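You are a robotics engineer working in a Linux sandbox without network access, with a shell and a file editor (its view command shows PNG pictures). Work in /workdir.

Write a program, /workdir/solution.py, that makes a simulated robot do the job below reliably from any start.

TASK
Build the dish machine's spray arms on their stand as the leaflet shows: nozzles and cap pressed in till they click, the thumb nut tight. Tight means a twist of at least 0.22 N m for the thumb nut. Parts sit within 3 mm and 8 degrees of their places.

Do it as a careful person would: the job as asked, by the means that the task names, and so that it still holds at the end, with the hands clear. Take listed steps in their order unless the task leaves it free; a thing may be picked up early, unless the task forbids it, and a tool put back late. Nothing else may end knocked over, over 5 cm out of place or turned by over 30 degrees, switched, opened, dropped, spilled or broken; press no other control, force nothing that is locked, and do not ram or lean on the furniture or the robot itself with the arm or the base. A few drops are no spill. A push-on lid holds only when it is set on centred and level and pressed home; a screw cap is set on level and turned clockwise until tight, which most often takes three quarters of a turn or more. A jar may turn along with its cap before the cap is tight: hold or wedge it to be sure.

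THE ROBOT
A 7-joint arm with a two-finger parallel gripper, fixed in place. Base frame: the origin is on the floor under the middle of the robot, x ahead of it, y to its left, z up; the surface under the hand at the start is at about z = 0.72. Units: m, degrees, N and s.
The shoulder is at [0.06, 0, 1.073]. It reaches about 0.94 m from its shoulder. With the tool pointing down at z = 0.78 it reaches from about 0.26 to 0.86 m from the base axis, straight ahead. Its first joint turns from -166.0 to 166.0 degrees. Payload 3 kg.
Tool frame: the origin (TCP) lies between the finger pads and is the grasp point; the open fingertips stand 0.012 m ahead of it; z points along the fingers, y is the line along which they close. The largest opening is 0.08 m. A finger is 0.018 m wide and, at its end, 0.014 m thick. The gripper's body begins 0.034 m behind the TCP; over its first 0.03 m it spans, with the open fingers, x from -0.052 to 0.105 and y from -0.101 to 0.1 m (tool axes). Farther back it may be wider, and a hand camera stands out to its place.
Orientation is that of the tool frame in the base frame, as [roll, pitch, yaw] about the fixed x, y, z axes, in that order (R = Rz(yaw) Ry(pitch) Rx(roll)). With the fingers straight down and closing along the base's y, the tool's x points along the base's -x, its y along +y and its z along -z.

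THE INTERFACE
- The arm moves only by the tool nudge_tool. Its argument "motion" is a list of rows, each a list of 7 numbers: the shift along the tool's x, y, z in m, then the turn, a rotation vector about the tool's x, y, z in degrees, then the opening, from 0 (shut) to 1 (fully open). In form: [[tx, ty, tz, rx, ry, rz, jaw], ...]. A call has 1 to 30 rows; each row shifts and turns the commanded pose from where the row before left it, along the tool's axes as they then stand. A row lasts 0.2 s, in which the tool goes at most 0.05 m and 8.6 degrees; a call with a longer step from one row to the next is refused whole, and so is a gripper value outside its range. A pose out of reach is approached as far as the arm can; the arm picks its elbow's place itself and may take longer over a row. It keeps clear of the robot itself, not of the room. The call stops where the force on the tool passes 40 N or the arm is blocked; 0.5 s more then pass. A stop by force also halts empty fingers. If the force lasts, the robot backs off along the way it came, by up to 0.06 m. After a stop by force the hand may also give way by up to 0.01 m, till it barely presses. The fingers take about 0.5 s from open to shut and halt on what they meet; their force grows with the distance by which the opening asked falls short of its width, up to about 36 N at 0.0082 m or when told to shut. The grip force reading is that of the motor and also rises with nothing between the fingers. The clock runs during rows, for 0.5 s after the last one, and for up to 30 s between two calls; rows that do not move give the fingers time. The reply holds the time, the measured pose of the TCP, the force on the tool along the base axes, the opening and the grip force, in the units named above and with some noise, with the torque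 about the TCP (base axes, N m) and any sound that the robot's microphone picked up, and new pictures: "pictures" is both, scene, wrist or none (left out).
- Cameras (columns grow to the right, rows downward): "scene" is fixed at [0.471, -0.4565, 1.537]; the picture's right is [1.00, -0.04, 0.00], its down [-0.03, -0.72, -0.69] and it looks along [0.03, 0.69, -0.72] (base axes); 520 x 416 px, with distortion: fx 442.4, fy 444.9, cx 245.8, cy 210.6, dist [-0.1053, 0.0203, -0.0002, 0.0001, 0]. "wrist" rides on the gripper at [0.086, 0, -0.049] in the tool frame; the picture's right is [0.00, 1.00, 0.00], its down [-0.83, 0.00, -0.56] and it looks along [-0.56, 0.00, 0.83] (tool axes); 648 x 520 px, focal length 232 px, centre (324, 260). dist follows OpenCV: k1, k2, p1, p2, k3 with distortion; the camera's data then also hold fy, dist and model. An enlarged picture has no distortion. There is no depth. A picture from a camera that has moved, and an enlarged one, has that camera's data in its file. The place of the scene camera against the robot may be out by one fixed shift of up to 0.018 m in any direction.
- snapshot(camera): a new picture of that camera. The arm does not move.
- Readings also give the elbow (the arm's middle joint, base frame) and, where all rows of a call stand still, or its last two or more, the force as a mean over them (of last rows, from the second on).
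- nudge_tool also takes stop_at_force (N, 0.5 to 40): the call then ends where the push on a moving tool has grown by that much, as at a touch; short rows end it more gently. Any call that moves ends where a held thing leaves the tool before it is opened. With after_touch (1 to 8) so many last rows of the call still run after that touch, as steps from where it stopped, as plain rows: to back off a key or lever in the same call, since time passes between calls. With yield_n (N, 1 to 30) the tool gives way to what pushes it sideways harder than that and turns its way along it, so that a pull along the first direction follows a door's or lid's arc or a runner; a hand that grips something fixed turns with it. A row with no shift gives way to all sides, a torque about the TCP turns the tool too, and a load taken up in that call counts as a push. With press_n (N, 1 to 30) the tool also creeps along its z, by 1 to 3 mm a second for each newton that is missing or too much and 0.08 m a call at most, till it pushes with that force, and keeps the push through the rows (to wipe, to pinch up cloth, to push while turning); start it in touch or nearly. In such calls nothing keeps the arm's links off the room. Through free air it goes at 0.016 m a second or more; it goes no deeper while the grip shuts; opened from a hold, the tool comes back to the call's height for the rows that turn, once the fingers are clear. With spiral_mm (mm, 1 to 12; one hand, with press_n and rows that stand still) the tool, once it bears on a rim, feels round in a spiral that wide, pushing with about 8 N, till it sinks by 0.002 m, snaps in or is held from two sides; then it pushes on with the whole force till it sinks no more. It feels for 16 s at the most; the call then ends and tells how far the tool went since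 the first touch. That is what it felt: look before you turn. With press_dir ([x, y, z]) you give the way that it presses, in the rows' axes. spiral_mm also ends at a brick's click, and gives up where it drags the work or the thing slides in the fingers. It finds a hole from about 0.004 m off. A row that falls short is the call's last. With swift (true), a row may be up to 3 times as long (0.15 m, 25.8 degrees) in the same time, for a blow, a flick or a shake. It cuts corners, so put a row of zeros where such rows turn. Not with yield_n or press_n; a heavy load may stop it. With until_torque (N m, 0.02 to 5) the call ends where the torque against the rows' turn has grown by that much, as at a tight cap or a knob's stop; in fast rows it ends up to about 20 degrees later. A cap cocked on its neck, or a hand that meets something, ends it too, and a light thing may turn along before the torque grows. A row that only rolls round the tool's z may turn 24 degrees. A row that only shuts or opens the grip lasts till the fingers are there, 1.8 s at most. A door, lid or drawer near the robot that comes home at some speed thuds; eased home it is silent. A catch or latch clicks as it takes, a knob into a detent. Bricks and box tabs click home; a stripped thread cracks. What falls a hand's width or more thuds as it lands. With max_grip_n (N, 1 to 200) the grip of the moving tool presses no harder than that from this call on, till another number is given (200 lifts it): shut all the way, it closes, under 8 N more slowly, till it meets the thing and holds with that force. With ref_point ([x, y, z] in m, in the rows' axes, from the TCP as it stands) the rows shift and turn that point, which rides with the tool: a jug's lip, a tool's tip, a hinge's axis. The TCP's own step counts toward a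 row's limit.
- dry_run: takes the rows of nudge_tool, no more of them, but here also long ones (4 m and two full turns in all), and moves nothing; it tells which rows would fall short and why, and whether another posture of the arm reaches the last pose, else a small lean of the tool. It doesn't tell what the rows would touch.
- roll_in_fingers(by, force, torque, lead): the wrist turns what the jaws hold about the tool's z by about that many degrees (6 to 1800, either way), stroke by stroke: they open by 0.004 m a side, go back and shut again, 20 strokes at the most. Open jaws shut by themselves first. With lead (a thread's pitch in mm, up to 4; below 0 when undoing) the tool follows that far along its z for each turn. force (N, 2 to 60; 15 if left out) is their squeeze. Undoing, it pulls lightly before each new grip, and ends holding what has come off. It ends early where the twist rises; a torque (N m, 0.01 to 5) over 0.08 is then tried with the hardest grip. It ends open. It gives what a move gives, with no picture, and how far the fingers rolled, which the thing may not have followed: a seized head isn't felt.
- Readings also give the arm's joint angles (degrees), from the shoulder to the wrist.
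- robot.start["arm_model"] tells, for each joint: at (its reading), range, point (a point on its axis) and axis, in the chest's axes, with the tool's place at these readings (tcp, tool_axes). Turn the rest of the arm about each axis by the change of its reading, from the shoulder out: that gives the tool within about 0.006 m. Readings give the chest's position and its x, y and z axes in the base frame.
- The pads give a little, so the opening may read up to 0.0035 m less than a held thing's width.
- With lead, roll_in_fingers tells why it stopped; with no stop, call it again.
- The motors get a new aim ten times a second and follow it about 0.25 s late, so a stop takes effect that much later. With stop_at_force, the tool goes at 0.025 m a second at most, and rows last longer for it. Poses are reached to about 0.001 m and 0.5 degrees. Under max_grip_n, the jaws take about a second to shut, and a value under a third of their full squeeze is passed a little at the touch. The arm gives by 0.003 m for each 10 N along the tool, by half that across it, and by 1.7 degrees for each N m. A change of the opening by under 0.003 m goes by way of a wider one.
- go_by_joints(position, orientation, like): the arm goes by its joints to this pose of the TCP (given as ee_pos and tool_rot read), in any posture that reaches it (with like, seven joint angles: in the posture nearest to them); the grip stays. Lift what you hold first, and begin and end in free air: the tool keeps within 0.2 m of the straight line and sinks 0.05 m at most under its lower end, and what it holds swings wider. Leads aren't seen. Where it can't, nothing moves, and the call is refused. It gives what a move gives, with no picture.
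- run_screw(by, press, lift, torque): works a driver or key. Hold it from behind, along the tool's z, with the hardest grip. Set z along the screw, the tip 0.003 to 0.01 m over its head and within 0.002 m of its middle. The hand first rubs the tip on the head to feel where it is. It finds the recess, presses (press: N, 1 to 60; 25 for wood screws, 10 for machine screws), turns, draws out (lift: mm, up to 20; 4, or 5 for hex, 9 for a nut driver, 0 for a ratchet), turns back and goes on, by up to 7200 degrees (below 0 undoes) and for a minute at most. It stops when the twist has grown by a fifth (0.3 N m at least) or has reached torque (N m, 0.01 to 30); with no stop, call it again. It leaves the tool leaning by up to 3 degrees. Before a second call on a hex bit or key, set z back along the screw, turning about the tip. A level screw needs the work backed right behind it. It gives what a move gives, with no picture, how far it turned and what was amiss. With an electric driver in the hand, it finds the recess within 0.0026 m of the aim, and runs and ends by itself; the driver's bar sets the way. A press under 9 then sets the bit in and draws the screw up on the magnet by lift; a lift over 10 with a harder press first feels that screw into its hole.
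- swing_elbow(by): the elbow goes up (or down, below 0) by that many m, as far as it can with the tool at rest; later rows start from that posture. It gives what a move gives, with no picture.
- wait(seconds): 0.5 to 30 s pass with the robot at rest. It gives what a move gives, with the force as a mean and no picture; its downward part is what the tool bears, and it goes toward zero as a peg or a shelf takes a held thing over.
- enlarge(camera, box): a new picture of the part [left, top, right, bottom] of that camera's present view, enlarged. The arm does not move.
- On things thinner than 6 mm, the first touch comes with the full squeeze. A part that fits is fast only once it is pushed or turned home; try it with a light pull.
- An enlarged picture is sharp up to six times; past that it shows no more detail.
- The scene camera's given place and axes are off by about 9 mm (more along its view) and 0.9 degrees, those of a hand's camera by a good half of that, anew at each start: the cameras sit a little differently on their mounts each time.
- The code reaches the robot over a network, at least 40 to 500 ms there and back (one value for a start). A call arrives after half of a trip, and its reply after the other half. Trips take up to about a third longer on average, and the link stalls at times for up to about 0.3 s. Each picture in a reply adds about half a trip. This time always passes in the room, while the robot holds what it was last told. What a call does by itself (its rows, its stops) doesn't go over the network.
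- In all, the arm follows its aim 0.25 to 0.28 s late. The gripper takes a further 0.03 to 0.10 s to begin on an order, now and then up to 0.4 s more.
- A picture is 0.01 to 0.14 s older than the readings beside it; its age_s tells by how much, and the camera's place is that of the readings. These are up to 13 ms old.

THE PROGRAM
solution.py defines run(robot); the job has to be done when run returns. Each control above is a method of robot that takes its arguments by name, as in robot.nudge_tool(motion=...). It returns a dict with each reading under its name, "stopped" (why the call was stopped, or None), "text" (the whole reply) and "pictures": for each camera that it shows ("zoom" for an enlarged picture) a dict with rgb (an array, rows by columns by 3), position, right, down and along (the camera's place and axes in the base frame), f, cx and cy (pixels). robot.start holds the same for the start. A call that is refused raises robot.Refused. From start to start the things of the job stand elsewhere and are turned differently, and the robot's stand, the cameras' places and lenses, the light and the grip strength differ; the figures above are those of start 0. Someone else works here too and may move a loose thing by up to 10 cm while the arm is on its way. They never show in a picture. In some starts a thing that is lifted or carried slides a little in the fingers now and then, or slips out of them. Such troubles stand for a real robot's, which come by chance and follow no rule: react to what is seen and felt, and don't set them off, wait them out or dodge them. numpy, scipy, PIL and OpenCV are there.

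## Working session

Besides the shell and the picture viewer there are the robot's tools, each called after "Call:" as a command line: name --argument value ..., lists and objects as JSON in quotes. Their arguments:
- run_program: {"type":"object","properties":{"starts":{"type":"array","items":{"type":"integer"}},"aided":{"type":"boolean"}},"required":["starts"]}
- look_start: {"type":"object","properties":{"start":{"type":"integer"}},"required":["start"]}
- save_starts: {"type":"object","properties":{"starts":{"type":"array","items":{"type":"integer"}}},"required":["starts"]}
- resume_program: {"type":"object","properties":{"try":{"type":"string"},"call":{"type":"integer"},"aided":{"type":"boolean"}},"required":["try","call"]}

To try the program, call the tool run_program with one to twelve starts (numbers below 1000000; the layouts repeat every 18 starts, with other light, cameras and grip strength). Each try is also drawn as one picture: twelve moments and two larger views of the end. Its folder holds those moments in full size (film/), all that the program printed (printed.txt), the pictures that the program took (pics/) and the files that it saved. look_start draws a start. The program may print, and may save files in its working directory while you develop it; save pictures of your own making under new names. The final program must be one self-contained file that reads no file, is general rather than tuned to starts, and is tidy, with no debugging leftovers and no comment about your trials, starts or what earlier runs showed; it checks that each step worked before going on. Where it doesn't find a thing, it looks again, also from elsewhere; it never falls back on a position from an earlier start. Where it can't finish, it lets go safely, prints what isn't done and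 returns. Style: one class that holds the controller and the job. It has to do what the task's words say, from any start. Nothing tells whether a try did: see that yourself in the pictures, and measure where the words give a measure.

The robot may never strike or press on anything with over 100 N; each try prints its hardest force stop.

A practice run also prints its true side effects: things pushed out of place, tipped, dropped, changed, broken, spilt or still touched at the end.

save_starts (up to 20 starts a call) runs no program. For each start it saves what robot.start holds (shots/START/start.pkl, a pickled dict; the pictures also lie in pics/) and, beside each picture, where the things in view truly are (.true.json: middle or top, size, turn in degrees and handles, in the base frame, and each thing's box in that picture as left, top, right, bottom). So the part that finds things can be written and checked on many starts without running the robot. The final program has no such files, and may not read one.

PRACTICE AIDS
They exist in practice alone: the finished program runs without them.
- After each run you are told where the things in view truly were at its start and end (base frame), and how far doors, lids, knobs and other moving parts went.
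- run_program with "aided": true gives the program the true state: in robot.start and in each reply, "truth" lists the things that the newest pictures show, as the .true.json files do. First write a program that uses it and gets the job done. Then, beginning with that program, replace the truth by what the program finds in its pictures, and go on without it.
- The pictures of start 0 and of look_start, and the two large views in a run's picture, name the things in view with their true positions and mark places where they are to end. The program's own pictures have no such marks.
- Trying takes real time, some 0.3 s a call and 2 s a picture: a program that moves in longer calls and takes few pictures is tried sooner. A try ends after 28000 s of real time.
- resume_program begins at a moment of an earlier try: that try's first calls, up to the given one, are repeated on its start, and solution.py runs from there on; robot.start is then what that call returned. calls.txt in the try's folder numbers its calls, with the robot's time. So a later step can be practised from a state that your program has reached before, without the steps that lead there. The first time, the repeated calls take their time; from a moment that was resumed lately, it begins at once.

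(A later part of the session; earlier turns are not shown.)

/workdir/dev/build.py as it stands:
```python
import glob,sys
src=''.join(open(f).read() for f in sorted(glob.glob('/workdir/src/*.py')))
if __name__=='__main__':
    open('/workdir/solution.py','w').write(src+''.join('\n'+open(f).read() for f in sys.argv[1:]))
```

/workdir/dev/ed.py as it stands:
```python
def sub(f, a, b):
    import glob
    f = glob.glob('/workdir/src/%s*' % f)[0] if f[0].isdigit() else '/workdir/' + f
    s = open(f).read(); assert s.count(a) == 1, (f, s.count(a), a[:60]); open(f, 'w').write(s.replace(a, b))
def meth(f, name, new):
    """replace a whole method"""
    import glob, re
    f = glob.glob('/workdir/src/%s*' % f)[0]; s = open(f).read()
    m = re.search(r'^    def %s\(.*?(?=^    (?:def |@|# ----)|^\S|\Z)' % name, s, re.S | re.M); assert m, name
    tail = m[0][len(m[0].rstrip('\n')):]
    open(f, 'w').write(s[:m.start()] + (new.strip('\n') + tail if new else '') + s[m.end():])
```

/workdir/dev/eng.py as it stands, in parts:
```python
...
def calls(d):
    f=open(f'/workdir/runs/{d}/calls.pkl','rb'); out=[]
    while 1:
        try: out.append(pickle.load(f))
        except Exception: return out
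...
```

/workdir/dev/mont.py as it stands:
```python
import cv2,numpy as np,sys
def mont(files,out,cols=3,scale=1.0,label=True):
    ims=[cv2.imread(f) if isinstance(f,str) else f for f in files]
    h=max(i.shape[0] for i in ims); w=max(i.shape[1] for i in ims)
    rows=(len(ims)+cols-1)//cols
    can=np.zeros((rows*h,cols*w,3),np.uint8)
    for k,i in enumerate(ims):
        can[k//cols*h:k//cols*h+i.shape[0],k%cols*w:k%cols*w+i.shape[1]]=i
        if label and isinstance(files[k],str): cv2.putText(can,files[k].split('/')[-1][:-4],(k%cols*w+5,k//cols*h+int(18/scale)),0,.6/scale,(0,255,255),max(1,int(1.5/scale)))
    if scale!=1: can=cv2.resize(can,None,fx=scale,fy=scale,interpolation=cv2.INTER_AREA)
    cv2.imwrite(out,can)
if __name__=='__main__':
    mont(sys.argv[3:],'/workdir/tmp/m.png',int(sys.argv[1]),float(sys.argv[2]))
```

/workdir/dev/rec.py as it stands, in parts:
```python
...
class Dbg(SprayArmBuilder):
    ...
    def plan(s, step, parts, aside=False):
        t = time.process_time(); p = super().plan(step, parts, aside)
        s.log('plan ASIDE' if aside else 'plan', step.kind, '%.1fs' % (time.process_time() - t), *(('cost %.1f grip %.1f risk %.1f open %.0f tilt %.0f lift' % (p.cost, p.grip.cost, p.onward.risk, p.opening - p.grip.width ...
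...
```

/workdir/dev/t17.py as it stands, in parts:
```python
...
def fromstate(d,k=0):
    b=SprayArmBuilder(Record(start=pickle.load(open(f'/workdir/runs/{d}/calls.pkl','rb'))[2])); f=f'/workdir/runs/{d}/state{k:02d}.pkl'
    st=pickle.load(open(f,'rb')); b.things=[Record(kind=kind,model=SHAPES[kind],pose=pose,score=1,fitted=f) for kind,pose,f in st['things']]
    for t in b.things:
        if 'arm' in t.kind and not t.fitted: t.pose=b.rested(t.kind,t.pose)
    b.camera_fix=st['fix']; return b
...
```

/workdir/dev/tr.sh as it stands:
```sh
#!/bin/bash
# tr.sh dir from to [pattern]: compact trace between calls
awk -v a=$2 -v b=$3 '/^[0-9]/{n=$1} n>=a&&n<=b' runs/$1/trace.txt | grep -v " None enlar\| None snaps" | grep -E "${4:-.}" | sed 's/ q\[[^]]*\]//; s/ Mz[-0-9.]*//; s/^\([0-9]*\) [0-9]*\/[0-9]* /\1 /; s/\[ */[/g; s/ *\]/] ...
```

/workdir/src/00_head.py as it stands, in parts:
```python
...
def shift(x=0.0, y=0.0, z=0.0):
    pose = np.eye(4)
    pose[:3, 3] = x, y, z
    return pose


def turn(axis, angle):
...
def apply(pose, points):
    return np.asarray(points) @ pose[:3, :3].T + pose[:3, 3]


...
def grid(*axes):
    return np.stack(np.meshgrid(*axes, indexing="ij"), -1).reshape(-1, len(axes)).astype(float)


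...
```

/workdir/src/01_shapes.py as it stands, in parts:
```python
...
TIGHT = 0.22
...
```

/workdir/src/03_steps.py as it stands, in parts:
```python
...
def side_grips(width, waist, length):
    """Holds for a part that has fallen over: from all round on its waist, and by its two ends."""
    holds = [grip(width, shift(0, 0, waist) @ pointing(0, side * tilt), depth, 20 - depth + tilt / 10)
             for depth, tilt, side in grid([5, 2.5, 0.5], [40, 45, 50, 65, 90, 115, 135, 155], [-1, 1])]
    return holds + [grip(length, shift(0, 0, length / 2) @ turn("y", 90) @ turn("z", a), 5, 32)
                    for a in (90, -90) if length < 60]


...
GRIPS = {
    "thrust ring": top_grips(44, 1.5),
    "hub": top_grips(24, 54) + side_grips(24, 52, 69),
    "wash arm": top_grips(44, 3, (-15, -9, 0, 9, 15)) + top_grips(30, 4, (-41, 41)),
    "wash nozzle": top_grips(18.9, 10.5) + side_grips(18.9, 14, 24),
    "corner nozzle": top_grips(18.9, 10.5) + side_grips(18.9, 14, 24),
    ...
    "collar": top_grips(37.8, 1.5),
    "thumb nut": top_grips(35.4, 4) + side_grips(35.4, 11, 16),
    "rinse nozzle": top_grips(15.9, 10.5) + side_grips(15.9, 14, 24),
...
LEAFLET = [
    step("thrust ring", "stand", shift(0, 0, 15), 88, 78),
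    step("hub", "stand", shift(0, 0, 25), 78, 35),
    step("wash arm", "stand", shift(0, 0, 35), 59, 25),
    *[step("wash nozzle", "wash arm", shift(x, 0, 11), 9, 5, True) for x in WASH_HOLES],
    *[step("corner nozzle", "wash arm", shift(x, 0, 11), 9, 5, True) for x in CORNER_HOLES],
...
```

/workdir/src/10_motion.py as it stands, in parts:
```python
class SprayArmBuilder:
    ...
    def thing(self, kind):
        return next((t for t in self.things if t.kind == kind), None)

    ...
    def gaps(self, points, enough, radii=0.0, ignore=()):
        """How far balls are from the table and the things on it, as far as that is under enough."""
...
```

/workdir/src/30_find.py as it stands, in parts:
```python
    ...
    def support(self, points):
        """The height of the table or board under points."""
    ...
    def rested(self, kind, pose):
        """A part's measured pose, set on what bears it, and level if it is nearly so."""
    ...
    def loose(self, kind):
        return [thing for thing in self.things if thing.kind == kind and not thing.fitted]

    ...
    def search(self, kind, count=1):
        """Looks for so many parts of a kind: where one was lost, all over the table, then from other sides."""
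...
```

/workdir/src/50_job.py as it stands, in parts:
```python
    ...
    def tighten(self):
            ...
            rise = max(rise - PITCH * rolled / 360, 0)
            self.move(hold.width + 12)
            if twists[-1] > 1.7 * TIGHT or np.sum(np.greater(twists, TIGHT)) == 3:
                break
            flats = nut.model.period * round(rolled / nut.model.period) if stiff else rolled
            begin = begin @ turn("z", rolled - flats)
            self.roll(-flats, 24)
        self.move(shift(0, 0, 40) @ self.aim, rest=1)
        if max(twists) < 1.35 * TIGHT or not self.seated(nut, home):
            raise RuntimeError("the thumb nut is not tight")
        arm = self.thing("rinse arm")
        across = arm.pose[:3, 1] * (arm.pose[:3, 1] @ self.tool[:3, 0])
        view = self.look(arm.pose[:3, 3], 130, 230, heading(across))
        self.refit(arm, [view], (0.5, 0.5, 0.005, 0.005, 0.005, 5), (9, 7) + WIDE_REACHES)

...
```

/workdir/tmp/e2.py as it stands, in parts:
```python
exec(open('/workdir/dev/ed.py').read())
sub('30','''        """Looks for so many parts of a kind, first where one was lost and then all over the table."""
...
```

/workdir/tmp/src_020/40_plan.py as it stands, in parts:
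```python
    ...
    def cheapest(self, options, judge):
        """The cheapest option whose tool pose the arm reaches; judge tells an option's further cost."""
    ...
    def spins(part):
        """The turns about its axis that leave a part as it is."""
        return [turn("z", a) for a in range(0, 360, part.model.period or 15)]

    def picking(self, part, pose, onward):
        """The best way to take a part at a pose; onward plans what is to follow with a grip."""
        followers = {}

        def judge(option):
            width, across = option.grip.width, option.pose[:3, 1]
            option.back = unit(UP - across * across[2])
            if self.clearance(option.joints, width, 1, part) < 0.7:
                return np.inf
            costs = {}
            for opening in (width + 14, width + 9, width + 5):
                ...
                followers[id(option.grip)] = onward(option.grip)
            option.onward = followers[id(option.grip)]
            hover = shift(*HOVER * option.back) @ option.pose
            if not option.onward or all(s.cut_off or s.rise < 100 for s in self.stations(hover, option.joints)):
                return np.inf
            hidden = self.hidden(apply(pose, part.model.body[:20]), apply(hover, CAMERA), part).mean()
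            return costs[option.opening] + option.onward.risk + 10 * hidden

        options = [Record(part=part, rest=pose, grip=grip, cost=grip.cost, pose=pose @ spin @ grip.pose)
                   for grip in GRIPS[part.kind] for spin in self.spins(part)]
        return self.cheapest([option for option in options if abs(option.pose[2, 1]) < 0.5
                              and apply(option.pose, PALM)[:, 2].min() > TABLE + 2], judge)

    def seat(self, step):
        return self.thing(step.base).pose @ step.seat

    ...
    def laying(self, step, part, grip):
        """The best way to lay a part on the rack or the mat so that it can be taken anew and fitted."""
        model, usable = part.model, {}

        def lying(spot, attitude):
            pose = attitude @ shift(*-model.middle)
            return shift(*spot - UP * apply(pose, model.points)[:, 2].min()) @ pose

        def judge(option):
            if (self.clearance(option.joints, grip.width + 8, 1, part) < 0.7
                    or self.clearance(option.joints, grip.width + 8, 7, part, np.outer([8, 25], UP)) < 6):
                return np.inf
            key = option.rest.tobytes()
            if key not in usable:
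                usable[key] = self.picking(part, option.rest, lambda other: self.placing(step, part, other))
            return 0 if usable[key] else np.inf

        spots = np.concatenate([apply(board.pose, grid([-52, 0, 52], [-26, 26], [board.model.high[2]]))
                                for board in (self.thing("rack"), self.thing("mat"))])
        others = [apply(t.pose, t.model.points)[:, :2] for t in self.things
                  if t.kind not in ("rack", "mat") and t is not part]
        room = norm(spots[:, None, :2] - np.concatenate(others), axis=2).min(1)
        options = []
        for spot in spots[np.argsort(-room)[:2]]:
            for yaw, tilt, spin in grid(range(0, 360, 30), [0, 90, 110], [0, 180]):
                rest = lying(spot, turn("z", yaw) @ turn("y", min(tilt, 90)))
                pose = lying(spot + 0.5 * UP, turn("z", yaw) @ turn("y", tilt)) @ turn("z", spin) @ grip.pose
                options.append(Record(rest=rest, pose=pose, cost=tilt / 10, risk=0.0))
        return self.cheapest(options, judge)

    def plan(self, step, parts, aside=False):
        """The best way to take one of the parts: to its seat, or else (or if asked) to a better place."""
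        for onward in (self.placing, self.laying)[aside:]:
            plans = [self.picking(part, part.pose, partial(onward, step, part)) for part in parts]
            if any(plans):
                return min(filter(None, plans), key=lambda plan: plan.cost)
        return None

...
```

```bash
cd /workdir && bash dev/tr.sh 023_start56 316 372 '#|fetch|set_down' | grep -v "refit search" | cut -c1-150 | head -40; echo;  bash dev/tr.sh 023_start61 68 95 '#|fetch|line_up' | grep -v "refit search" | cut -c1-150; d=runs/023_start56; ls $d | grep "thumbnut" | head -5; ls runs/023_start61/film
```

```text
316 560.2 fetch p[-9.9 545.6 739.3] r[-176.6 -25.1 37.2] F[-0.8 -0.1 0.2] w35.6
317 561.6 fetch p[-8.8 545.8 763.5] r[-176.6 -25.1 37.2] F[0.9 -0.9 -0.1] w35.6
 # TRAVEL FAILED [405.4 374.6 900.9]
 # LOSE thumb nut [343.8 440.8 847.9]
 # add thumb nut 0.63 [134.9 593.2 736.] tilt 180
 # plan thumb nut 1.5s cost 36.6 grip 35.0 risk 0.0 open 14 tilt 25 lift -1 [136. 588.4 743.4]
 # refit examine thumb nut 0.69 at [135.4 593.2 736.] d [-0. 0.3 0.] [0. 0. 0.4] tilt 180
 # plan thumb nut 1.1s cost 35.8 grip 35.0 risk 0.0 open 14 tilt 25 lift -1 [136.4 588.5 743.4]
332 590.8 fetch p[137. 588.5 771.7] r[180. 24.9 -78.2] F[0.3 -0.9 0.5] w49.5
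333 593.0 lower<fetch p[136.9 588.3 743.9] r[180. 24.9 -78.2] F[0. 0.4 -0.4] w49.5
334 594.2 fetch p[136.7 588.3 744.] r[180. 24.9 -78.2] F[0.2 -0.1 0.4] w35.3
335 595.6 fetch p[136.6 588.7 768.5] r[180. 24.9 -78.2] F[0.4 -0.3 -0.3] w35.3
 # SET DOWN True
336 597.5 travel<set_down p[135.8 589.1 878.4] r[180. 24.8 -78.1] F[0.4 0.2 -1.1] w35.3
337 600.8 go_by travel<set_down p[161.7 603.4 780.] r[179.7 -45.1 180.] F[-0.4 0.1 -0.8] w35.1
338 602.1 travel<set_down p[161.7 603.4 780.1] r[179.7 -45. -179.9] F[0.4 0. -0.7] w35.1
339 605.5 lower<set_down p[161.8 603.9 756.2] r[179.6 -45.1 -179.9] F[0.8 -1.5 5.] w35.1
340 607.2 let_go<set_down p[161.9 604.2 755.2] r[179.6 -45.1 -179.9] F[-0.7 0.1 -0.7] w43.0
341 608.8 let_go<set_down p[161.6 603.8 795.] r[179.6 -45.1 -179.9] F[-0.5 0.2 0.] w43.0
 # plan thumb nut 0.1s cost 21.5 grip 19.0 risk 0.0 open 14 tilt 50 lift 0 [147.6 603.4 749.7]
 # refit examine thumb nut 0.78 at [146.3 601.6 736.] d [0.1 -0.1 0.] [0. 0. -0.4] tilt 180
 # plan thumb nut 1.6s cost 36.6 grip 35.0 risk 0.0 open 14 tilt 25 lift -1 [147.2 596.8 743.4]
 # refit examine thumb nut 0.70 at [146.6 601. 736.] d [0. 0.1 0.] [0. 0. -0.2] tilt 180
 # plan thumb nut 1.1s cost 35.8 grip 35.0 risk 0.0 open 14 tilt 25 lift -1 [147.5 596.2 743.4]
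349 625.2 fetch p[147.3 596.4 771.3] r[179.8 24.9 -79.7] F[0.7 0.3 -0.3] w49.2
350 627.4 lower<fetch p[147.4 596. 743.5] r[179.8 24.9 -79.7] F[-0.5 -0.9 -0.2] w49.2
351 628.7 fetch p[147.5 595.9 743.6] r[179.9 24.9 -79.7] F[-0.7 0.4 -0.4] w35.3
352 630.1 fetch p[147.8 596.2 769.] r[179.9 24.9 -79.7] F[0.5 -0.2 -0.8] w35.3
 # SET DOWN True
353 631.9 travel<set_down p[147.4 595.1 849.7] r[179.8 24.9 -79.7] F[-0.4 -0.5 -1.1] w35.3
354 635.3 go_by travel<set_down p[161.2 603.7 779.8] r[-179.7 -45.1 179.7] F[0.1 0.8 -1.9] w35.3
355 636.7 travel<set_down p[161.3 603.6 779.8] r[179.9 -45.1 -180.] F[-0.2 0.3 -0.9] w35.3
356 640.1 lower<set_down p[161.4 603.6 755.3] r[179.9 -45.2 180.] F[-1. -2.5 3.3] w35.3
357 641.7 let_go<set_down p[161.2 603.9 754.5] r[179.9 -45.2 180.] F[-0.2 -0.3 -0.9] w43.4
358 643.3 let_go<set_down p[161.6 603.8 794.4] r[179.9 -45.2 180.] F[0.1 1. -0.3] w43.4
 # plan thumb nut 0.1s cost 21.5 grip 19.0 risk 0.0 open 14 tilt 50 lift 0 [147.6 603.4 749.7]
 # refit examine thumb nut 0.68 at [136.3 603. 736.] d [0.2 -0.1 0.] [0. 0. 3.8] tilt 180
 # plan thumb nut 1.5s cost 36.7 grip 35.0 risk 0.0 open 14 tilt 25 lift -1 [134.4 598.5 743.4]
 # refit examine thumb nut 0.67 at [136.5 602.2 736.] d [0. -0. 0.] [0. 0. -1.2] tilt 180
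 # plan thumb nut 1.5s cost 35.7 grip 35.0 risk 0.0 open 14 tilt 25 lift -1 [134.3 597.9 743.4]

 # refit examine hub 0.68 at [399.2 481. 754.5] d [0. 0.1 0.] [-0. 0. 0.2] tilt 0
 # plan hub 0.2s cost 2.0 grip 0.0 risk 1.8 open 14 tilt 0 lift 9.0 [399.2 481. 786.]
69 138.5 fetch p[398.6 480.7 813.] r[-180. -0.1 -111.2] F[0.4 -0.3 0.4] w38.2
70 140.7 lower<fetch p[398.7 480.7 785.7] r[-180. 0. -111.2] F[0. -0.2 -0.3] w38.2
71 142.1 fetch p[398.8 480.7 785.9] r[-180. 0. -111.2] F[0.9 -0.1 -0.3] w23.6
72 143.4 fetch p[399.9 480.3 811.2] r[-180. 0. -111.2] F[-0.1 -0.1 -0.3] w23.6
73 145.8 go_by travel<line_up p[440.1 306.3 976.4] r[-179.9 0.2 -134.7] F[-0.1 0.2 -0.3] w0.0 STOPPED:the held thing left the tool; the commanded pose
 # TRAVEL FAILED [440. 306.7 950.5]
 # LOSE hub [440.7 306.7 910.5]
 # LOSE corner nozzle [502.5 438.8 720.]
 # add hub 0.68 [528.1 411.4 738.] tilt 101
 # add corner nozzle 0.58 [554.8 486. 729.5] tilt 90
 # plan hub 0.2s NONE
 # LOSE hub [508.1 438.8 744.5]
 # add hub 0.70 [527.6 411.3 738.] tilt 101
 # plan hub 0.2s NONE
 # LOSE hub [507.7 438.7 744.4]
o313_examine_thumbnut.jpg
o331_examine_thumbnut.jpg
o345_examine_thumbnut.jpg
o348_examine_thumbnut.jpg
o362_examine_thumbnut.jpg
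00_0s.png
01_16s.png
02_35s.png
03_90s.png
04_106s.png
05_126s.png
06_150s.png
07_203s.png
08_258s.png
09_311s.png
10_365s.png
11_418s.png
```

```bash
cd /workdir && cat > tmp/p.py <<'EOF'
exec(open('/workdir/dev/eng.py').read())
ims=[]
for a in sys.argv[1:]:
    d,n=a.split(':'); C=[c for c in calls(d) if not isinstance(c[2],str)]
    for k in n.split(','): ims+= [p['rgb'][...,::-1] for p in C[int(k)][2]['pictures'].values()]
mont(ims,'/workdir/tmp/m.png',2 if len(ims)<5 else 3,.9 if len(ims)<5 else .7)
EOF
cp tmp/p.py dev/pic.py; python3 dev/pic.py 023_start61:76,81 023_start56:331,345
```

```text
(no output)
```

View /workdir/tmp/m.png

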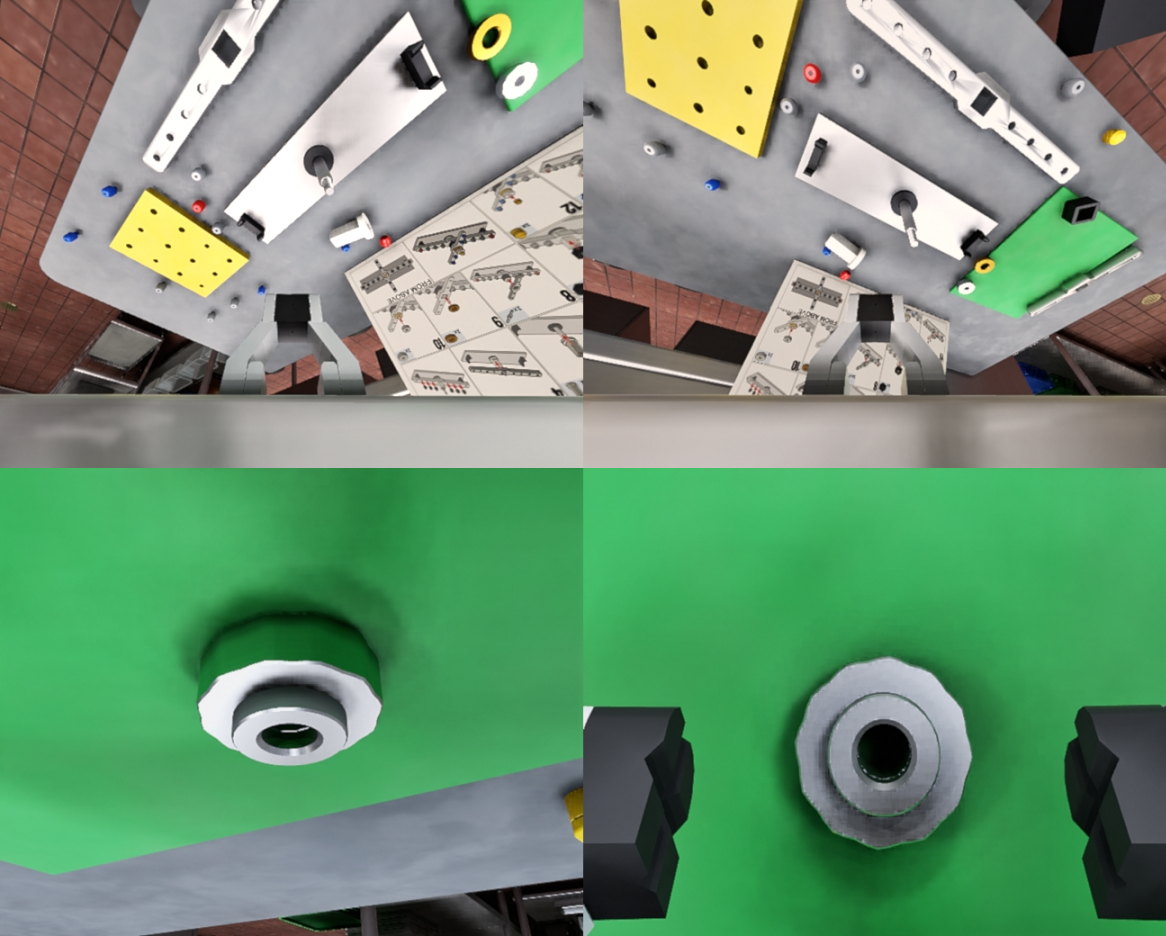

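```bash
cd /workdir && bash dev/tr.sh 023_start59 43 66 | cut -c1-200; echo; awk '/^[0-9]/{n=$1} n>=378&&n<=418' runs/023_start58/trace.txt | sed -E 's/^([0-9]+) [^ ]+ [^ ]+ nudge ([a-z<]+) p(\[[^]]*\]) r\[[^]]* ([-0-9.]+) ?\] (F\[[^]]*\]) (Mz[-0-9.]+) (w[0-9.]+).*/\1 \4 \6 \7/' | tr '\n' ';' | cut -c1-1800; echo; bash dev/tr.sh 023_start60 66 71 | cut -c1-200; bash dev/tr.sh 023_start57 142 146 | cut -c1-200; bash dev/tr.sh 023_start58 243 290 "rinse arm|spacer" | cut -c1-150
```

```text
43 91.5 travel<line_up p[402.6 399.3 897.7] r[179.8 -0.1 61.3] F[0.3 0.2 -0.7] w42.9
 # held thrust ring 0.62 d [-0.5 -0.2 0.2] [0.1 0.4 0.]
 # refit measure_base stand 0.61 at [402.4 399.7 787.4] d [0.1 0.4 -0.] [-0. 0. 0.] tilt 0
 # aim [403.1 400.3 748.] lift 72.0
46 94.0 insert<put p[403. 401.2 870.4] r[-180. 0.5 61.3] F[0.4 0.6 -1.1] w42.9
47 96.1 lower<insert p[403. 401.2 842.1] r[-180. 0.6 61.3] F[-0.4 0.6 -0.8] w42.9
48 97.0 go_by insert<put p[402.9 400.3 838.9] r[-180. 0.6 61.3] F[0.9 -0.2 -0.1] w42.9
49 98.7 lower<insert p[402.9 400.8 831.6] r[-180. 0.5 61.3] F[0.2 0.2 0.6] w42.7 STOPPED:stopped in row 5: the force on the tool changed by as much as was aske
50 100.1 lower<insert p[402.6 400.2 827.3] r[-180. 0.5 61.3] F[-0.3 0.1 0.2] w42.7 STOPPED:stopped in row 3: the force on the tool changed by as much as was aske
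51 101.2 lower<insert p[402.6 400.2 827.2] r[179.8 0.3 61.1] F[-1.2 -1.6 1.] w42.7 STOPPED:stopped in row 2: the force on the tool changed by as much as was aske
52 111.7 press<insert p[403.3 400.9 824.3] r[179.6 0.2 60.] F[-0.7 0.9 -0.1] w42.2 STOPPED:stopped in row 5: it sank and bears again, or is held from two sides;
53 112.9 lower<insert p[403.4 400.9 824.4] r[179.6 0.2 60.] F[-0.6 -0.9 1.] w42.2 STOPPED:stopped in row 2: the force on the tool changed by as much as was aske
54 114.2 lower<insert p[403.4 400.9 824.4] r[179.6 0.2 60.] F[-0.7 -0.9 0.5] w42.2 STOPPED:stopped in row 2: the force on the tool changed by as much as was aske
55 115.9 insert<put p[404. 401.3 898.2] r[179.7 0.4 60.] F[0.1 -1. -1.9] w42.2
 # insert thrust ring FAILED False [0.9 1. 150.2] [0.1 -1. -1.9]
56 117.6 go_by travel<line_up p[403.4 400.2 897.9] r[179.9 0.2 31.5] F[0.5 0.7 -0.1] w42.2
57 118.9 travel<line_up p[403.3 400.2 897.6] r[179.8 0.3 31.1] F[0. -0.1 1.] w42.2
 # held thrust ring 0.66 d [-1.5 0. -1.7] [0.1 -11.1 0.]
 # refit measure_base stand 0.62 at [402.8 399.6 787.4] d [0.3 -0.1 -0.] [0. 0. -0.] tilt 0
60 121.4 travel<line_up p[403.4 400. 896.4] r[179.6 -10.8 31.3] F[-0.4 0.9 -0.1] w42.2
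 # held thrust ring 0.61 d [-0.4 -0. 0.3] [0.1 0. 0.]
 # refit measure_base stand 0.72 at [402.3 399.4 787.4] d [-0.5 -0.3 -0.] [0. 0. -0.] tilt 0
 # aim [403.7 399.9 747.] lift 73.8
63 123.8 insert<put p[403.5 399.8 870.2] r[179.6 -10.7 31.3] F[-0.4 -0.7 0.4] w42.2
64 126.1 lower<insert p[403.2 399.2 843.3] r[179.6 -10.7 31.3] F[0.6 0.1 -0.5] w42.2
65 127.0 go_by insert<put p[404.3 400.3 838.1] r[179.5 -10.7 31.3] F[-0.9 0.2 0.6] w42.2
66 128.4 lower<insert p[403.8 399.9 832.3] r[179.5 -10.7 31.3] F[0. -0.7 0.9] w42.2 STOPPED:stopped in row 3: the force on the tool changed by as much as was aske

378 -4.5 Mz0.01 w47.7;379 56.2 Mz-0.02 w47.7;380 55.7 Mz0.02 w34.5;381 52.1 Mz0.13 w34.5;382 48.2 Mz0.17 w34.5;383 44.3 Mz0.18 w34.5;384 40.2 Mz0.18 w34.5;385 36.4 Mz0.26 w34.5;386 32.4 Mz0.33 w34.5;387 28.5 Mz0.32 w34.5;388 24.4 Mz0.37 w35.4;389 20.4 Mz0.26 w35.4;390 16.4 Mz0.17 w35.7;391 11.9 Mz0.15 w35.8;   # snug 0.340;392 11.9 Mz0.03 w47.6;393 55.6 Mz-0.01 w47.6;394 55.8 Mz-0.02 w34.7;395 55.4 Mz0.18 w34.7;396 55.4 Mz-0.02 w47.7;397 55.4 Mz0.00 w47.7;398 55.5 Mz0.02 w34.6;399 52.2 Mz0.40 w35.1;400 47.6 Mz0.23 w35.4;401 43.6 Mz0.12 w35.9;402 39.7 Mz0.14 w35.9;403 35.4 Mz0.08 w35.6;   # snug 0.250;404 35.4 Mz0.00 w47.6;405 55.7 Mz0.01 w47.6;406 55.3 Mz-0.01 w34.5;407 53.5 Mz0.02 w34.5;408 53.5 Mz0.03 w47.5;409 53.5 Mz0.01 w47.5;410 53.4 Mz0.04 w34.7;411 49.9 Mz0.32 w34.9;412 45.6 Mz0.27 w35.5;413 41.8 Mz0.30 w35.7;414 37.7 Mz0.26 w35.6;415 33.4 Mz0.07 w35.6;416 29.3 Mz0.08 w35.6;   # snug 0.297;417 29.3 Mz0.03 w47.3;418 29.3 Mz0.01 w47.3;

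66 115.9 lower<insert p[398.4 -287.2 895.9] r[-179.9 -9.7 147.8] F[0.4 -0.1 -0.8] w23.6
67 116.7 go_by insert<put p[399.5 -285.9 892.] r[-179.9 -9.8 147.8] F[-0.9 1.1 -2.] w23.6
68 121.1 lower<insert p[399.5 -286.8 816.8] r[180. -9.9 147.8] F[-0.6 3.2 -0.5] w23.6
 # insert hub OK False [0.2 -0.3 5.7] [-0.6 3.2 -0.5]
69 122.0 let_go<put p[399.4 -286.7 816.5] r[180. -9.8 147.8] F[0. 0.4 0.] w23.6 STOPPED:stopped in row 2: the force on the tool passed its limit at 40 N (the
70 123.4 let_go<put p[399.4 -286.6 816.5] r[180. -9.8 147.8] F[0. -0.3 1.1] w32.4
71 124.6 let_go<put p[400.6 -285.3 847.] r[180. -9.8 147.8] F[0.2 0.4 0.6] w32.4
142 248.6 go_by insert<put p[400.1 528.9 798.4] r[-179.6 -0.3 -177.2] F[-0.5 0.4 -0.1] w17.9
143 251.2 press<insert p[401.1 529.6 787.2] r[-180. -0.5 -177.2] F[-1.9 -2.9 12.9] w17.9 HEARD:snap
 # insert wash nozzle OK True [0.6 0.8 0.3] [-1.9 -2.9 12.9]
144 252.5 let_go<put p[400. 528.9 787.4] r[-179.9 -0.4 -177.2] F[-1.2 -0.4 2.] w28.4 STOPPED:stopped in row 3: the force on the tool passed its limit at 40 N (the
145 253.9 let_go<put p[401.2 528.8 787.4] r[-179.9 -0.4 -177.2] F[0.4 -0.3 -0.6] w26.6
146 255.2 let_go<put p[399.9 528.6 816.8] r[-179.9 -0.4 -177.2] F[-0.5 0.5 0.6] w26.6
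 # refit examine spacer 0.25 at [106.9 761.2 740.6] d [0. 0. 0.] [0. -0. -0.] tilt 84
 # LOSE spacer [98.5 769.7 737.8]
 # add spacer 0.71 [61.3 744.8 732.] tilt 0
 # plan spacer 0.6s cost 4.9 grip 0.0 risk 4.4 open 14 tilt 0 lift 22.0 [61.3 744.8 743.]
 # refit examine spacer 0.77 at [61.5 744.7 732.] d [-0.1 0.1 0.] [0. 0. -0.1] tilt 0
 # plan spacer 0.6s cost 4.6 grip 0.0 risk 4.4 open 14 tilt 0 lift 22.0 [61.5 744.7 743.]
 # held spacer 0.78 d [-0.1 -0.2 0.2] [0. -0.4 0.1]
 # insert spacer OK False [0.3 -0.3 21.7] [-0.4 0.8 0.2]
 # refit seated spacer 0.84 at [449.4 463.7 786.5] d [0.2 -0.3 -0.2] [0.8 0.4 -0.2] tilt 1
 # STEP 12 rinse arm call 272
 # plan rinse arm 1.2s NONE
 # LOSE rinse arm [179.3 626. 730.6]
 # add rinse arm 1.00 [176.3 622.9 735.6] tilt 6
 # refit search rinse arm 0.67 at [175.7 622.3 736.] d [-0.5 -0.6 0.4] [-3.6 3.5 -0.] tilt 1
 # plan rinse arm 0.1s cost 1.0 grip 0.0 risk 0.4 open 14 tilt 1 lift 2.0 [175.6 622.2 747.]
 # refit examine rinse arm 0.59 at [175.3 621.6 736.5] d [0.3 -1. -0.1] [-1.2 0.2 -0.1] tilt 1
 # plan rinse arm 0.2s cost 0.6 grip 0.0 risk 0.4 open 14 tilt 1 lift 2.0 [175.4 621.8 748.]
```

```bash
cd /workdir && bash dev/tr.sh 023_start59 66 76 | cut -c1-160; d=runs/023_start59; python3 dev/mont.py 3 0.6 $d/o044* $d/o058* $d/o061*; grep -h "insert thrust ring" runs/02[123]*/trace.txt | cut -c1-75 | tr -s ' ' | tr '\n' ';'; for d in runs/02[123]*; do awk '/STEP 1 /{exit} /lower<insert.*STOPPED/{n++} /press<insert/{p++} END{printf "%d/%d ",n,p}' $d/trace.txt; done
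```

```text
66 128.4 lower<insert p[403.8 399.9 832.3] r[179.5 -10.7 31.3] F[0. -0.7 0.9] w42.2 STOPPED:stopped in row 3: the force on the tool changed by as much as was as
67 129.5 lower<insert p[404.1 399.7 832.4] r[179.6 -10.7 31.3] F[-0.5 -0.1 0.9] w42.2 STOPPED:stopped in row 2: the force on the tool changed by as much as was 
68 130.8 lower<insert p[403.5 399.7 831.7] r[179.5 -10.7 31.3] F[-0.4 -0.5 2.8] w42.2 STOPPED:stopped in row 3: the force on the tool changed by as much as was 
69 133.6 press<insert p[403. 399.4 817.1] r[179.6 -10.5 31.3] F[0.3 0.1 0.2] w42.2 STOPPED:stopped in row 5: it sank and bears again, or is held from two sides;
 # insert thrust ring OK False [-0.7 -0.5 70.1] [0.3 0.1 0.2]
70 135.1 let_go<put p[402.9 399.6 817.1] r[179.6 -10.5 31.3] F[-0.6 -0.4 0.] w52.0
71 136.6 let_go<put p[402.8 399.6 846.6] r[179.6 -10.7 31.3] F[0.6 0.1 0.8] w52.0
 # refit seated thrust ring 0.83 at [402.2 399.5 740.9] d [-0.2 0.2 1.] [0.3 -0.2 0.1] tilt 0
 # STEP 1 hub call 72
 # plan hub 0.3s cost 2.4 grip 0.0 risk 1.8 open 14 tilt 0 lift 9.0 [208.9 618.3 794.]
73 138.4 travel<approach p[402.5 400. 897.] r[179.7 -11. 31.3] F[-1.1 0. -0.3] w52.0
74 140.3 go_by travel<approach p[208.6 618.5 843.8] r[-180. 0.1 85.3] F[0. -0.6 -0.2] w52.0
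75 141.6 travel<approach p[209. 618.2 843.7] r[-180. 0. 85.1] F[-0.6 0.2 -0.4] w52.0
 # refit examine hub 0.56 at [208.8 617.9 762.5] d [-0.1 -0.4 0.] [0. -0. -0.5] tilt 0
 # plan hub 0.2s cost 2.0 grip 0.0 risk 1.8 open 14 tilt 0 lift 9.0 [208.8 617.9 794.]
 # insert thrust ring OK False [ 0.7 -0.6 71.8] [ 0.6 -0.9 -0.2]; # insert thrust ring OK False [-0.1 0.3 72.3] [ 0.1 -0.3 0. ]; # insert thrust ring OK False [ 0.2 -0. 69.5] [ 0.2 0.4 -0.3]; # insert thrust ring OK False [-0.1 0.3 72.2] [0. 0.3 0.6]; # insert thrust ring OK False [-0.7 -0.6 71.5] [-3.4 -3. 2. ]; # insert thrust ring OK False [-0.7 -0.5 70.4] [ 0.1 -0.1 0.5]; # insert thrust ring OK False [ 0.3 -0. 70.6] [-0.1 0.2 -0.6]; # insert thrust ring OK False [-0. -0.5 72.9] [ 0.1 0.4 -0.4]; # insert thrust ring OK False [ 0.2 -0.1 71.3] [-0.1 0.5 0.3]; # insert thrust ring OK False [-0.2 -0.8 71.9] [-2.1 -3. -1.2]; # insert thrust ring OK False [-0.3 0.3 71.4] [ 2.3 -0.6 -0.5]; # insert thrust ring OK False [-0.3 -0.3 72.3] [-2.4 -1.3 -0.2]; # insert thrust ring OK False [-0.3 0. 71.3] [ 0.1 -0.5 0. ]; # insert thrust ring OK False [ 0.2 0.2 70.7] [-0.1 0. 0.9]; # insert thrust ring OK False [-0. 0.3 72.9] [-0.5 0.9 0. ]; # insert thrust ring OK False [ 0.3 -0.7 72.6] [ 0.9 -2.5 0.4]; # insert thrust ring OK False [-0.2 -0. 71. ] [-0.7 0.7 0.3]; # insert thrust ring OK False [-0.2 -0.2 68.4] [-0.8 -1. -0.8]; # insert thrust ring OK False [-0.3 0. 71.4] [-0.7 0.4 -0.3]; # insert thrust ring FAILED False [ 0.9 1. 150.2] [ 0.1 -1. -1.9]; # insert thrust ring OK False [-0.7 -0.5 70.1] [0.3 0.1 0.2]; # insert thrust ring OK False [ 0.5 -0.2 70.1] [-0.5 -0.3 -0.2]; # insert thrust ring OK False [ 0.6 -0.5 71.6] [ 0.4 0.6 -0.2]; # insert thrust ring OK False [ 0.1 0. 71.3] [-1.1 1.6 0.4];0/0 0/0 0/0 0/0 0/0 0/0 0/0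 0/0 0/0 0/0 0/0 0/0 0/0 0/0 0/0 1/0 0/0 0/0 0/0 0/0 8/2 0/0 0/0 0/0 
```

View /workdir/tmp/m.png

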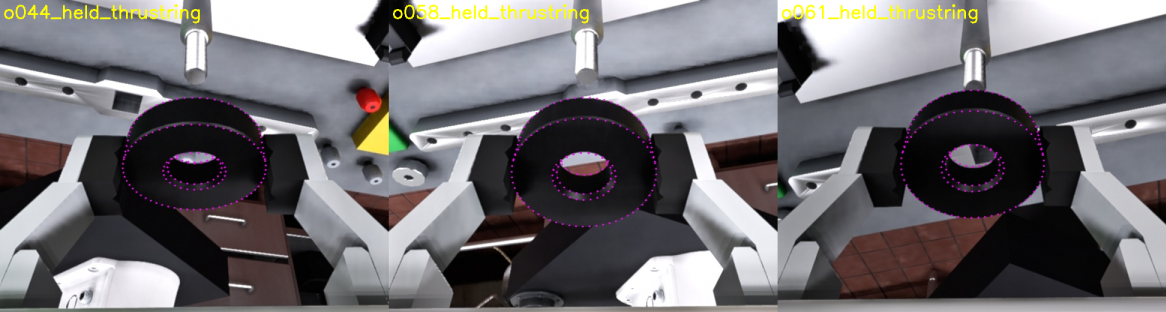

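```bash
cd /workdir && cat > tmp/e3.py <<'EOF'
exec(open('/workdir/dev/ed.py').read())
sub('03','side_grips(24, 52, 69),','side_grips(24, 52, 69) + side_grips(24, 30, 69),')
sub('50','max(twists) < 1.35 * TIGHT','max(twists) < 1.2 * TIGHT')
sub('40','''        options = []
        for spot in spots[np.argsort(-room)[:2]]:
            for yaw, tilt, spin in grid(range(0, 360, 30), [0, 90, 110], [0, 180]):
''','''        options, slender = [], model.high[2] > 2 * model.high[0]
        for spot in spots[np.argsort(-room)[:2]]:
            for yaw, tilt, spin in grid(range(0, 360, 30), [0, 90, 110][:2 + slender], [0, 180]):
''')
sub('40','''    def picking(self, part, pose, onward):
        """The best way to take a part at a pose; onward plans what is to follow with a grip."""
''','''    def picking(self, part, pose, onward, offsets=(0,)):
        """The best way to take a part at a pose, so far off the pads' middle; onward plans what follows a grip."""
''')
sub('40','''        options = [Record(part=part, rest=pose, grip=grip, cost=grip.cost, pose=pose @ spin @ grip.pose)
                   for grip in GRIPS[part.kind] for spin in self.spins(part)]
''','''        holds = [Record(width=hold.width, cost=hold.cost, pose=hold.pose @ shift(x))
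                 for hold in GRIPS[part.kind] for x in offsets]
        options = [Record(part=part, rest=pose, grip=hold, cost=hold.cost, pose=pose @ spin @ hold.pose)
                   for hold, spin in product(holds, self.spins(part))]
''')
sub('40','''        for onward in (self.placing, self.laying)[aside:]:
            plans = [self.picking(part, part.pose, partial(onward, step, part)) for part in parts]
''','''        for offsets, onward in product([(0,), (-4.5, 4.5)], (self.placing, self.laying)[aside:]):
            plans = [self.picking(part, part.pose, partial(onward, step, part), offsets) for part in parts]
''')
EOF
python3 tmp/e3.py; cat > dev/t21.py <<'EOF'
# where could a dropped part not be taken? half of the drops roll on till they touch something
exec(open('/workdir/dev/t17.py').read().split("def play")[0])
def drops(d,k,n):
    b=fromstate(d,k); st=LEAFLET[k]; part=b.loose(st.kind)[0]; rng=np.random.default_rng(k); home=part.pose[:3,3].copy()
    S=b.thing('stand').pose; S=S@turn('z',180*((inv(S)@b.thing('leaflet').pose)[1,3]<0)); cnt=0
    def fits(p): return b.gaps(apply(p,part.model.points)+(0,0,1),1,ignore=(part,)).min()>=0 and (inv(b.thing('leaflet').pose)@p)[1,3]<0
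    while cnt<n:
        u=rng.uniform(); c=home*(1-u)+b.seat(st)[:3,3]*u+rng.normal(0,50,3); c[2]=720
        tilt=0 if st.kind in('thrust ring','collar') else rng.choice([0,180]) if 'nut' in st.kind else rng.choice([0,90,90,90,180])
        if st.kind=='hub': tilt=101
        p=shift(*c)@turn('z',rng.uniform(0,360))@turn('y',tilt)@shift(*-part.model.middle); pts=apply(p,part.model.points)
        if np.ptp(b.support(pts))>0: continue
        p=shift(0,0,(b.support(pts)-pts[:,2]).max())@p
        if not fits(p): continue
        if cnt%2:
            for _ in range(120):
                q=shift(*p[:3,1]*.5)@p
                if not fits(q) or np.ptp(b.support(apply(q,part.model.points)))>0: break
                p=q
        part.pose=b.rested(st.kind,p); cnt+=1
        yield b,st,part,'(%.0f,%.0f t%d)'%(*apply(inv(S)@p,part.model.middle)[:2],tilt)
if __name__=='__main__':
  for a in sys.argv[1:]:
    d,k,n=a.split(':'); t0=time.time(); bad=[tag for b,st,part,tag in drops(d,int(k),int(n)) if not b.plan(st,[part])]
    print(d,LEAFLET[int(k)].kind,len(bad),'of',n,'%.0fs'%(time.time()-t0),*bad,flush=True)
EOF
(timeout 560 python3 dev/t21.py 023_start61:1:40 023_start57:1:40 023_start57:6:40 023_start60:11:30 023_start60:14:30 & timeout 560 python3 dev/t21.py 023_start55:9:40 023_start55:16:40 023_start72:19:30 023_start72:13:30; wait)
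```

```text
023_start61 hub 6 of 40 29s (-3,72 t101) (19,74 t101) (-36,184 t101) (10,145 t101) (-47,157 t101) (-127,190 t101)
023_start57 hub 3 of 40 23s (-184,-155 t101) (-129,-6 t101) (-109,138 t101)
023_start55 corner nozzle 6 of 40 84s (196,31 t90) (87,85 t180) (238,8 t90) (96,106 t180) (185,39 t90) (93,100 t90)
023_start57 wash nozzle 15 of 40 85s (4,33 t90) (101,39 t90) (77,29 t90) (87,21 t90) (55,18 t90) (117,-21 t180) (191,86 t90) (30,21 t90) (156,129 t90) (197,9 t90) (109,-64 t90) (106,-60 t90) (191,-28 t90) (205,-29 t90) (-2,-33 t180)
023_start60 spacer 0 of 30 14s
023_start55 rinse nozzle 17 of 40 122s (24,19 t90) (114,-23 t90) (124,34 t90) (92,36 t90) (33,20 t90) (106,173 t180) (125,-1 t90) (55,-39 t90) (110,18 t90) (239,62 t180) (22,32 t180) (33,-28 t90) (194,7 t90) (101,92 t90) (193,25 t90) (32,19 t90) (45,-58 t90)
023_start60 thumb nut 17 of 30 72s (-561,146 t180) (-126,9 t180) (9,126 t180) (-316,134 t180) (-59,-29 t180) (-387,176 t180) (-459,105 t180) (-365,11 t180) (-96,77 t180) (-301,198 t180) (-308,97 t180) (-395,121 t180) (-72,17 t0) (-254,124 t180) (-169,159 t180) (-278,120 t180) (-275,150 t180)
023_start72 cap 23 of 30 194s (-94,35 t90) (-72,-38 t90) (-24,-29 t90) (-63,39 t180) (-75,26 t0) (25,68 t180) (-60,88 t90) (-46,-26 t90) (11,-31 t0) (-63,-72 t90) (-61,-76 t180) (-43,66 t90) (-43,-38 t90) (-37,29 t0) (-136,62 t90) (-54,-22 t180) (22,-60 t90) (43,38 t180) (-201,-61 t180) (-217,-40 t180) (-64,38 t90) (-20,-35 t90) (-13,60 t180)
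023_start72 collar 6 of 30 94s (-75,19 t0) (-189,22 t0) (46,69 t0) (46,79 t0) (-118,8 t0) (-99,25 t0)
```

```bash
cd /workdir && cat > dev/drops.py <<'EOF'
import re,glob,numpy as np
np.set_printoptions(precision=0,suppress=True)
V=lambda s:np.array(re.search(r'\[([^]]*)\]',s)[1].split(),float)
n=0
for f in sorted(glob.glob('/workdir/runs/0*/trace.txt')):
    L=open(f).read().split('\n')
    if not any('refit survey stand' in l for l in L) or sum('# STEP' in l for l in L)<1: continue
    n+=1; S=V([l for l in L if 'refit survey stand' in l][0]); last=None
    for i,l in enumerate(L):
        if ' fetch' in l and ' p[' in l and 'left the tool' not in l: last=l
        if 'left the tool' in l and 'let_go' not in l:
            kind=next((re.search(r'LOSE ([a-z ]+) \[',m)[1] for m in L[i:i+6] if 'LOSE' in m),None)
            add=next((m for m in L[i:] if kind and '# add '+kind in m),None); P=V(last); Q=V(l)
            print(f[14:26],kind,l.split()[3],'dt %.1f'%(float(l.split()[2])-float(last.split()[2])),'pick->stand %.0f'%np.linalg.norm((P-S)[:2]),'stop: from pick %.0f z%.0f'%(np.linalg.norm((Q-P)[:2]),Q[2]),
                  *(('land: from pick %.0f, from stand %.0f z%.0f'%(np.linalg.norm((V(add)-P)[:2]),np.linalg.norm((V(add)-S)[:2]),V(add)[2]),add[-8:]) if add else ()))
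print(n)
EOF
python3 dev/drops.py
```

```text
017_start29/ None go_by dt 1.1 pick->stand 140 stop: from pick 1 z765
017_start29/ wash arm nudge dt 2.7 pick->stand 139 stop: from pick 77 z903 land: from pick 45, from stand 104 z732 ] tilt 6
019_start36/ rinse nozzle go_by dt 2.2 pick->stand 308 stop: from pick 274 z880 land: from pick 63, from stand 246 z732 ] tilt 0
019_start48/ rinse arm go_by dt 2.7 pick->stand 512 stop: from pick 432 z897 land: from pick 191, from stand 340 z734 ] tilt 2
021_start40/ wash nozzle go_by dt 2.9 pick->stand 412 stop: from pick 492 z965 land: from pick 470, from stand 193 z730  tilt 90
021_start43/ wash nozzle go_by dt 3.8 pick->stand 249 stop: from pick 229 z842 land: from pick 82, from stand 179 z730  tilt 90
021_start43/ None go_by dt 1.1 pick->stand 249 stop: from pick 0 z770
022_start44/ collar go_by dt 3.8 pick->stand 361 stop: from pick 264 z913 land: from pick 72, from stand 333 z725 ] tilt 0
022_start48/ thrust ring nudge dt 2.3 pick->stand 421 stop: from pick 1 z867 land: from pick 274, from stand 146 z757  tilt 90
022_start68/ corner nozzle go_by dt 6.5 pick->stand 396 stop: from pick 233 z846 land: from pick 396, from stand 270 z732 tilt 180
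022_start68/ spacer nudge dt 2.1 pick->stand 305 stop: from pick 2 z777 land: from pick 2, from stand 304 z740 ] tilt 0
022_start68/ rinse nozzle go_by dt 2.8 pick->stand 450 stop: from pick 449 z879 land: from pick 439, from stand 131 z728  tilt 90
022_start68/ None go_by dt 4.4 pick->stand 450 stop: from pick 449 z879
023_start56/ thumb nut go_by dt 3.0 pick->stand 448 stop: from pick 366 z864 land: from pick 151, from stand 348 z736 tilt 180
023_start56/ thumb nut go_by dt 2.7 pick->stand 339 stop: from pick 0 z848
023_start61/ hub go_by dt 2.4 pick->stand 135 stop: from pick 179 z976 land: from pick 146, from stand 142 z738 tilt 101
43
```

```bash
cd /workdir && cat > tmp/e4.py <<'EOF'
exec(open('/workdir/dev/ed.py').read())
sub('03','side_grips(35.4, 11, 16)','side_grips(35.4, 8, 16)')
sub('03','[40, 45, 50, 65, 90, 115, 135, 155]','[40, 45, 50, 65, 90, 115, 130, 135, 155]')
sub('40','''        spots = np.concatenate([apply(board.pose, grid([-52, 0, 52], [-26, 26], [board.model.high[2]]))
                                for board in (self.thing("rack"), self.thing("mat"))])
        others = [apply(t.pose, t.model.points)[:, :2] for t in self.things
                  if t.kind not in ("rack", "mat") and t is not part]
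        room = norm(spots[:, None, :2] - np.concatenate(others), axis=2).min(1)
        options, slender = [], model.high[2] > 2 * model.high[0]
        for spot in spots[np.argsort(-room)[:2]]:
            for yaw, tilt, spin in grid(range(0, 360, 30), [0, 90, 110][:2 + slender], [0, 180]):
''','''        others = np.concatenate([apply(t.pose, t.model.points)[:, :2] for t in self.things
                                 if t.kind not in ("rack", "mat") and t is not part])
        options, steepest = [], 110 if model.high[2] > 2 * model.high[0] else 100
        for board in (self.thing("rack"), self.thing("mat")):
            spots = apply(board.pose, grid([-52, 0, 52], [-26, 26], [board.model.high[2]]))
            spot = spots[norm(spots[:, None, :2] - others, axis=2).min(1).argmax()]
            for yaw, tilt, spin in grid(range(0, 360, 30), [0, 90, steepest], [0, 180]):
''')
sub('40','''    def picking(self, part, pose, onward, offsets=(0,)):
        """The best way to take a part at a pose, so far off the pads' middle; onward plans what follows a grip."""
''','''    def picking(self, part, pose, onward, cramped=False):
        """The best way to take a part at a pose; onward plans what is to follow with a grip.

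        A cramped part may be held off the pads' middle, and be turned a little by the shutting fingers.
        """
''')
sub('40','''                 for hold in GRIPS[part.kind] for x in offsets]
        options = [Record(part=part, rest=pose, grip=hold, cost=hold.cost, pose=pose @ spin @ hold.pose)
                   for hold, spin in product(holds, self.spins(part))]
        return self.cheapest([option for option in options if abs(option.pose[2, 1]) < 0.5
''','''                 for hold in GRIPS[part.kind] for x in ((-4.5, 0, 4.5) if cramped else (0,))]
        middle = shift(*apply(pose, part.model.middle))
        skews = (-20, 0, 20) if cramped and abs(pose[2, 2]) < 0.5 else (0,)
        turned = [(abs(skew), middle @ turn("z", skew) @ inv(middle) @ pose @ spin)
                  for skew, spin in product(skews, self.spins(part))]
        options = (Record(part=part, rest=pose, grip=hold, cost=hold.cost + cost, pose=at @ hold.pose)
                   for hold, (cost, at) in product(holds, turned))
        return self.cheapest([option for option in options if abs(option.pose[2, 1]) < 0.5
''')
sub('40','for offsets, onward in product([(0,), (-4.5, 4.5)], ','for cramped, onward in product((False, True), ')
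sub('40','partial(onward, step, part), offsets)','partial(onward, step, part), cramped)')
EOF
python3 tmp/e4.py; (timeout 570 python3 dev/t21.py 023_start61:1:40 023_start57:1:40 023_start57:6:40 023_start60:14:30 023_start55:9:40 & timeout 570 python3 dev/t21.py 023_start55:16:40 023_start72:19:30; wait)
```

```text
023_start61 hub 2 of 40 44s (-36,184 t101) (-127,190 t101)
023_start57 hub 2 of 40 30s (-129,-6 t101) (-109,138 t101)
023_start57 wash nozzle 8 of 40 128s (4,33 t90) (77,29 t90) (55,18 t90) (117,-21 t180) (30,21 t90) (156,129 t90) (197,9 t90) (106,-60 t90)
023_start55 rinse nozzle 14 of 40 223s (24,19 t90) (114,-23 t90) (124,34 t90) (92,36 t90) (33,20 t90) (106,173 t180) (125,-1 t90) (55,-39 t90) (110,18 t90) (239,62 t180) (22,32 t180) (33,-28 t90) (32,19 t90) (45,-58 t90)
023_start60 thumb nut 4 of 30 39s (-126,9 t180) (9,126 t180) (-59,-29 t180) (-72,17 t0)
023_start55 corner nozzle 2 of 40 105s (87,85 t180) (96,106 t180)
023_start72 cap 17 of 30 231s (-94,35 t90) (-72,-38 t90) (-24,-29 t90) (-63,39 t180) (-75,26 t0) (25,68 t180) (-46,-26 t90) (11,-31 t0) (-63,-72 t90) (-43,66 t90) (-43,-38 t90) (-37,29 t0) (-54,-22 t180) (22,-60 t90) (43,38 t180) (-20,-35 t90) (-13,60 t180)
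```

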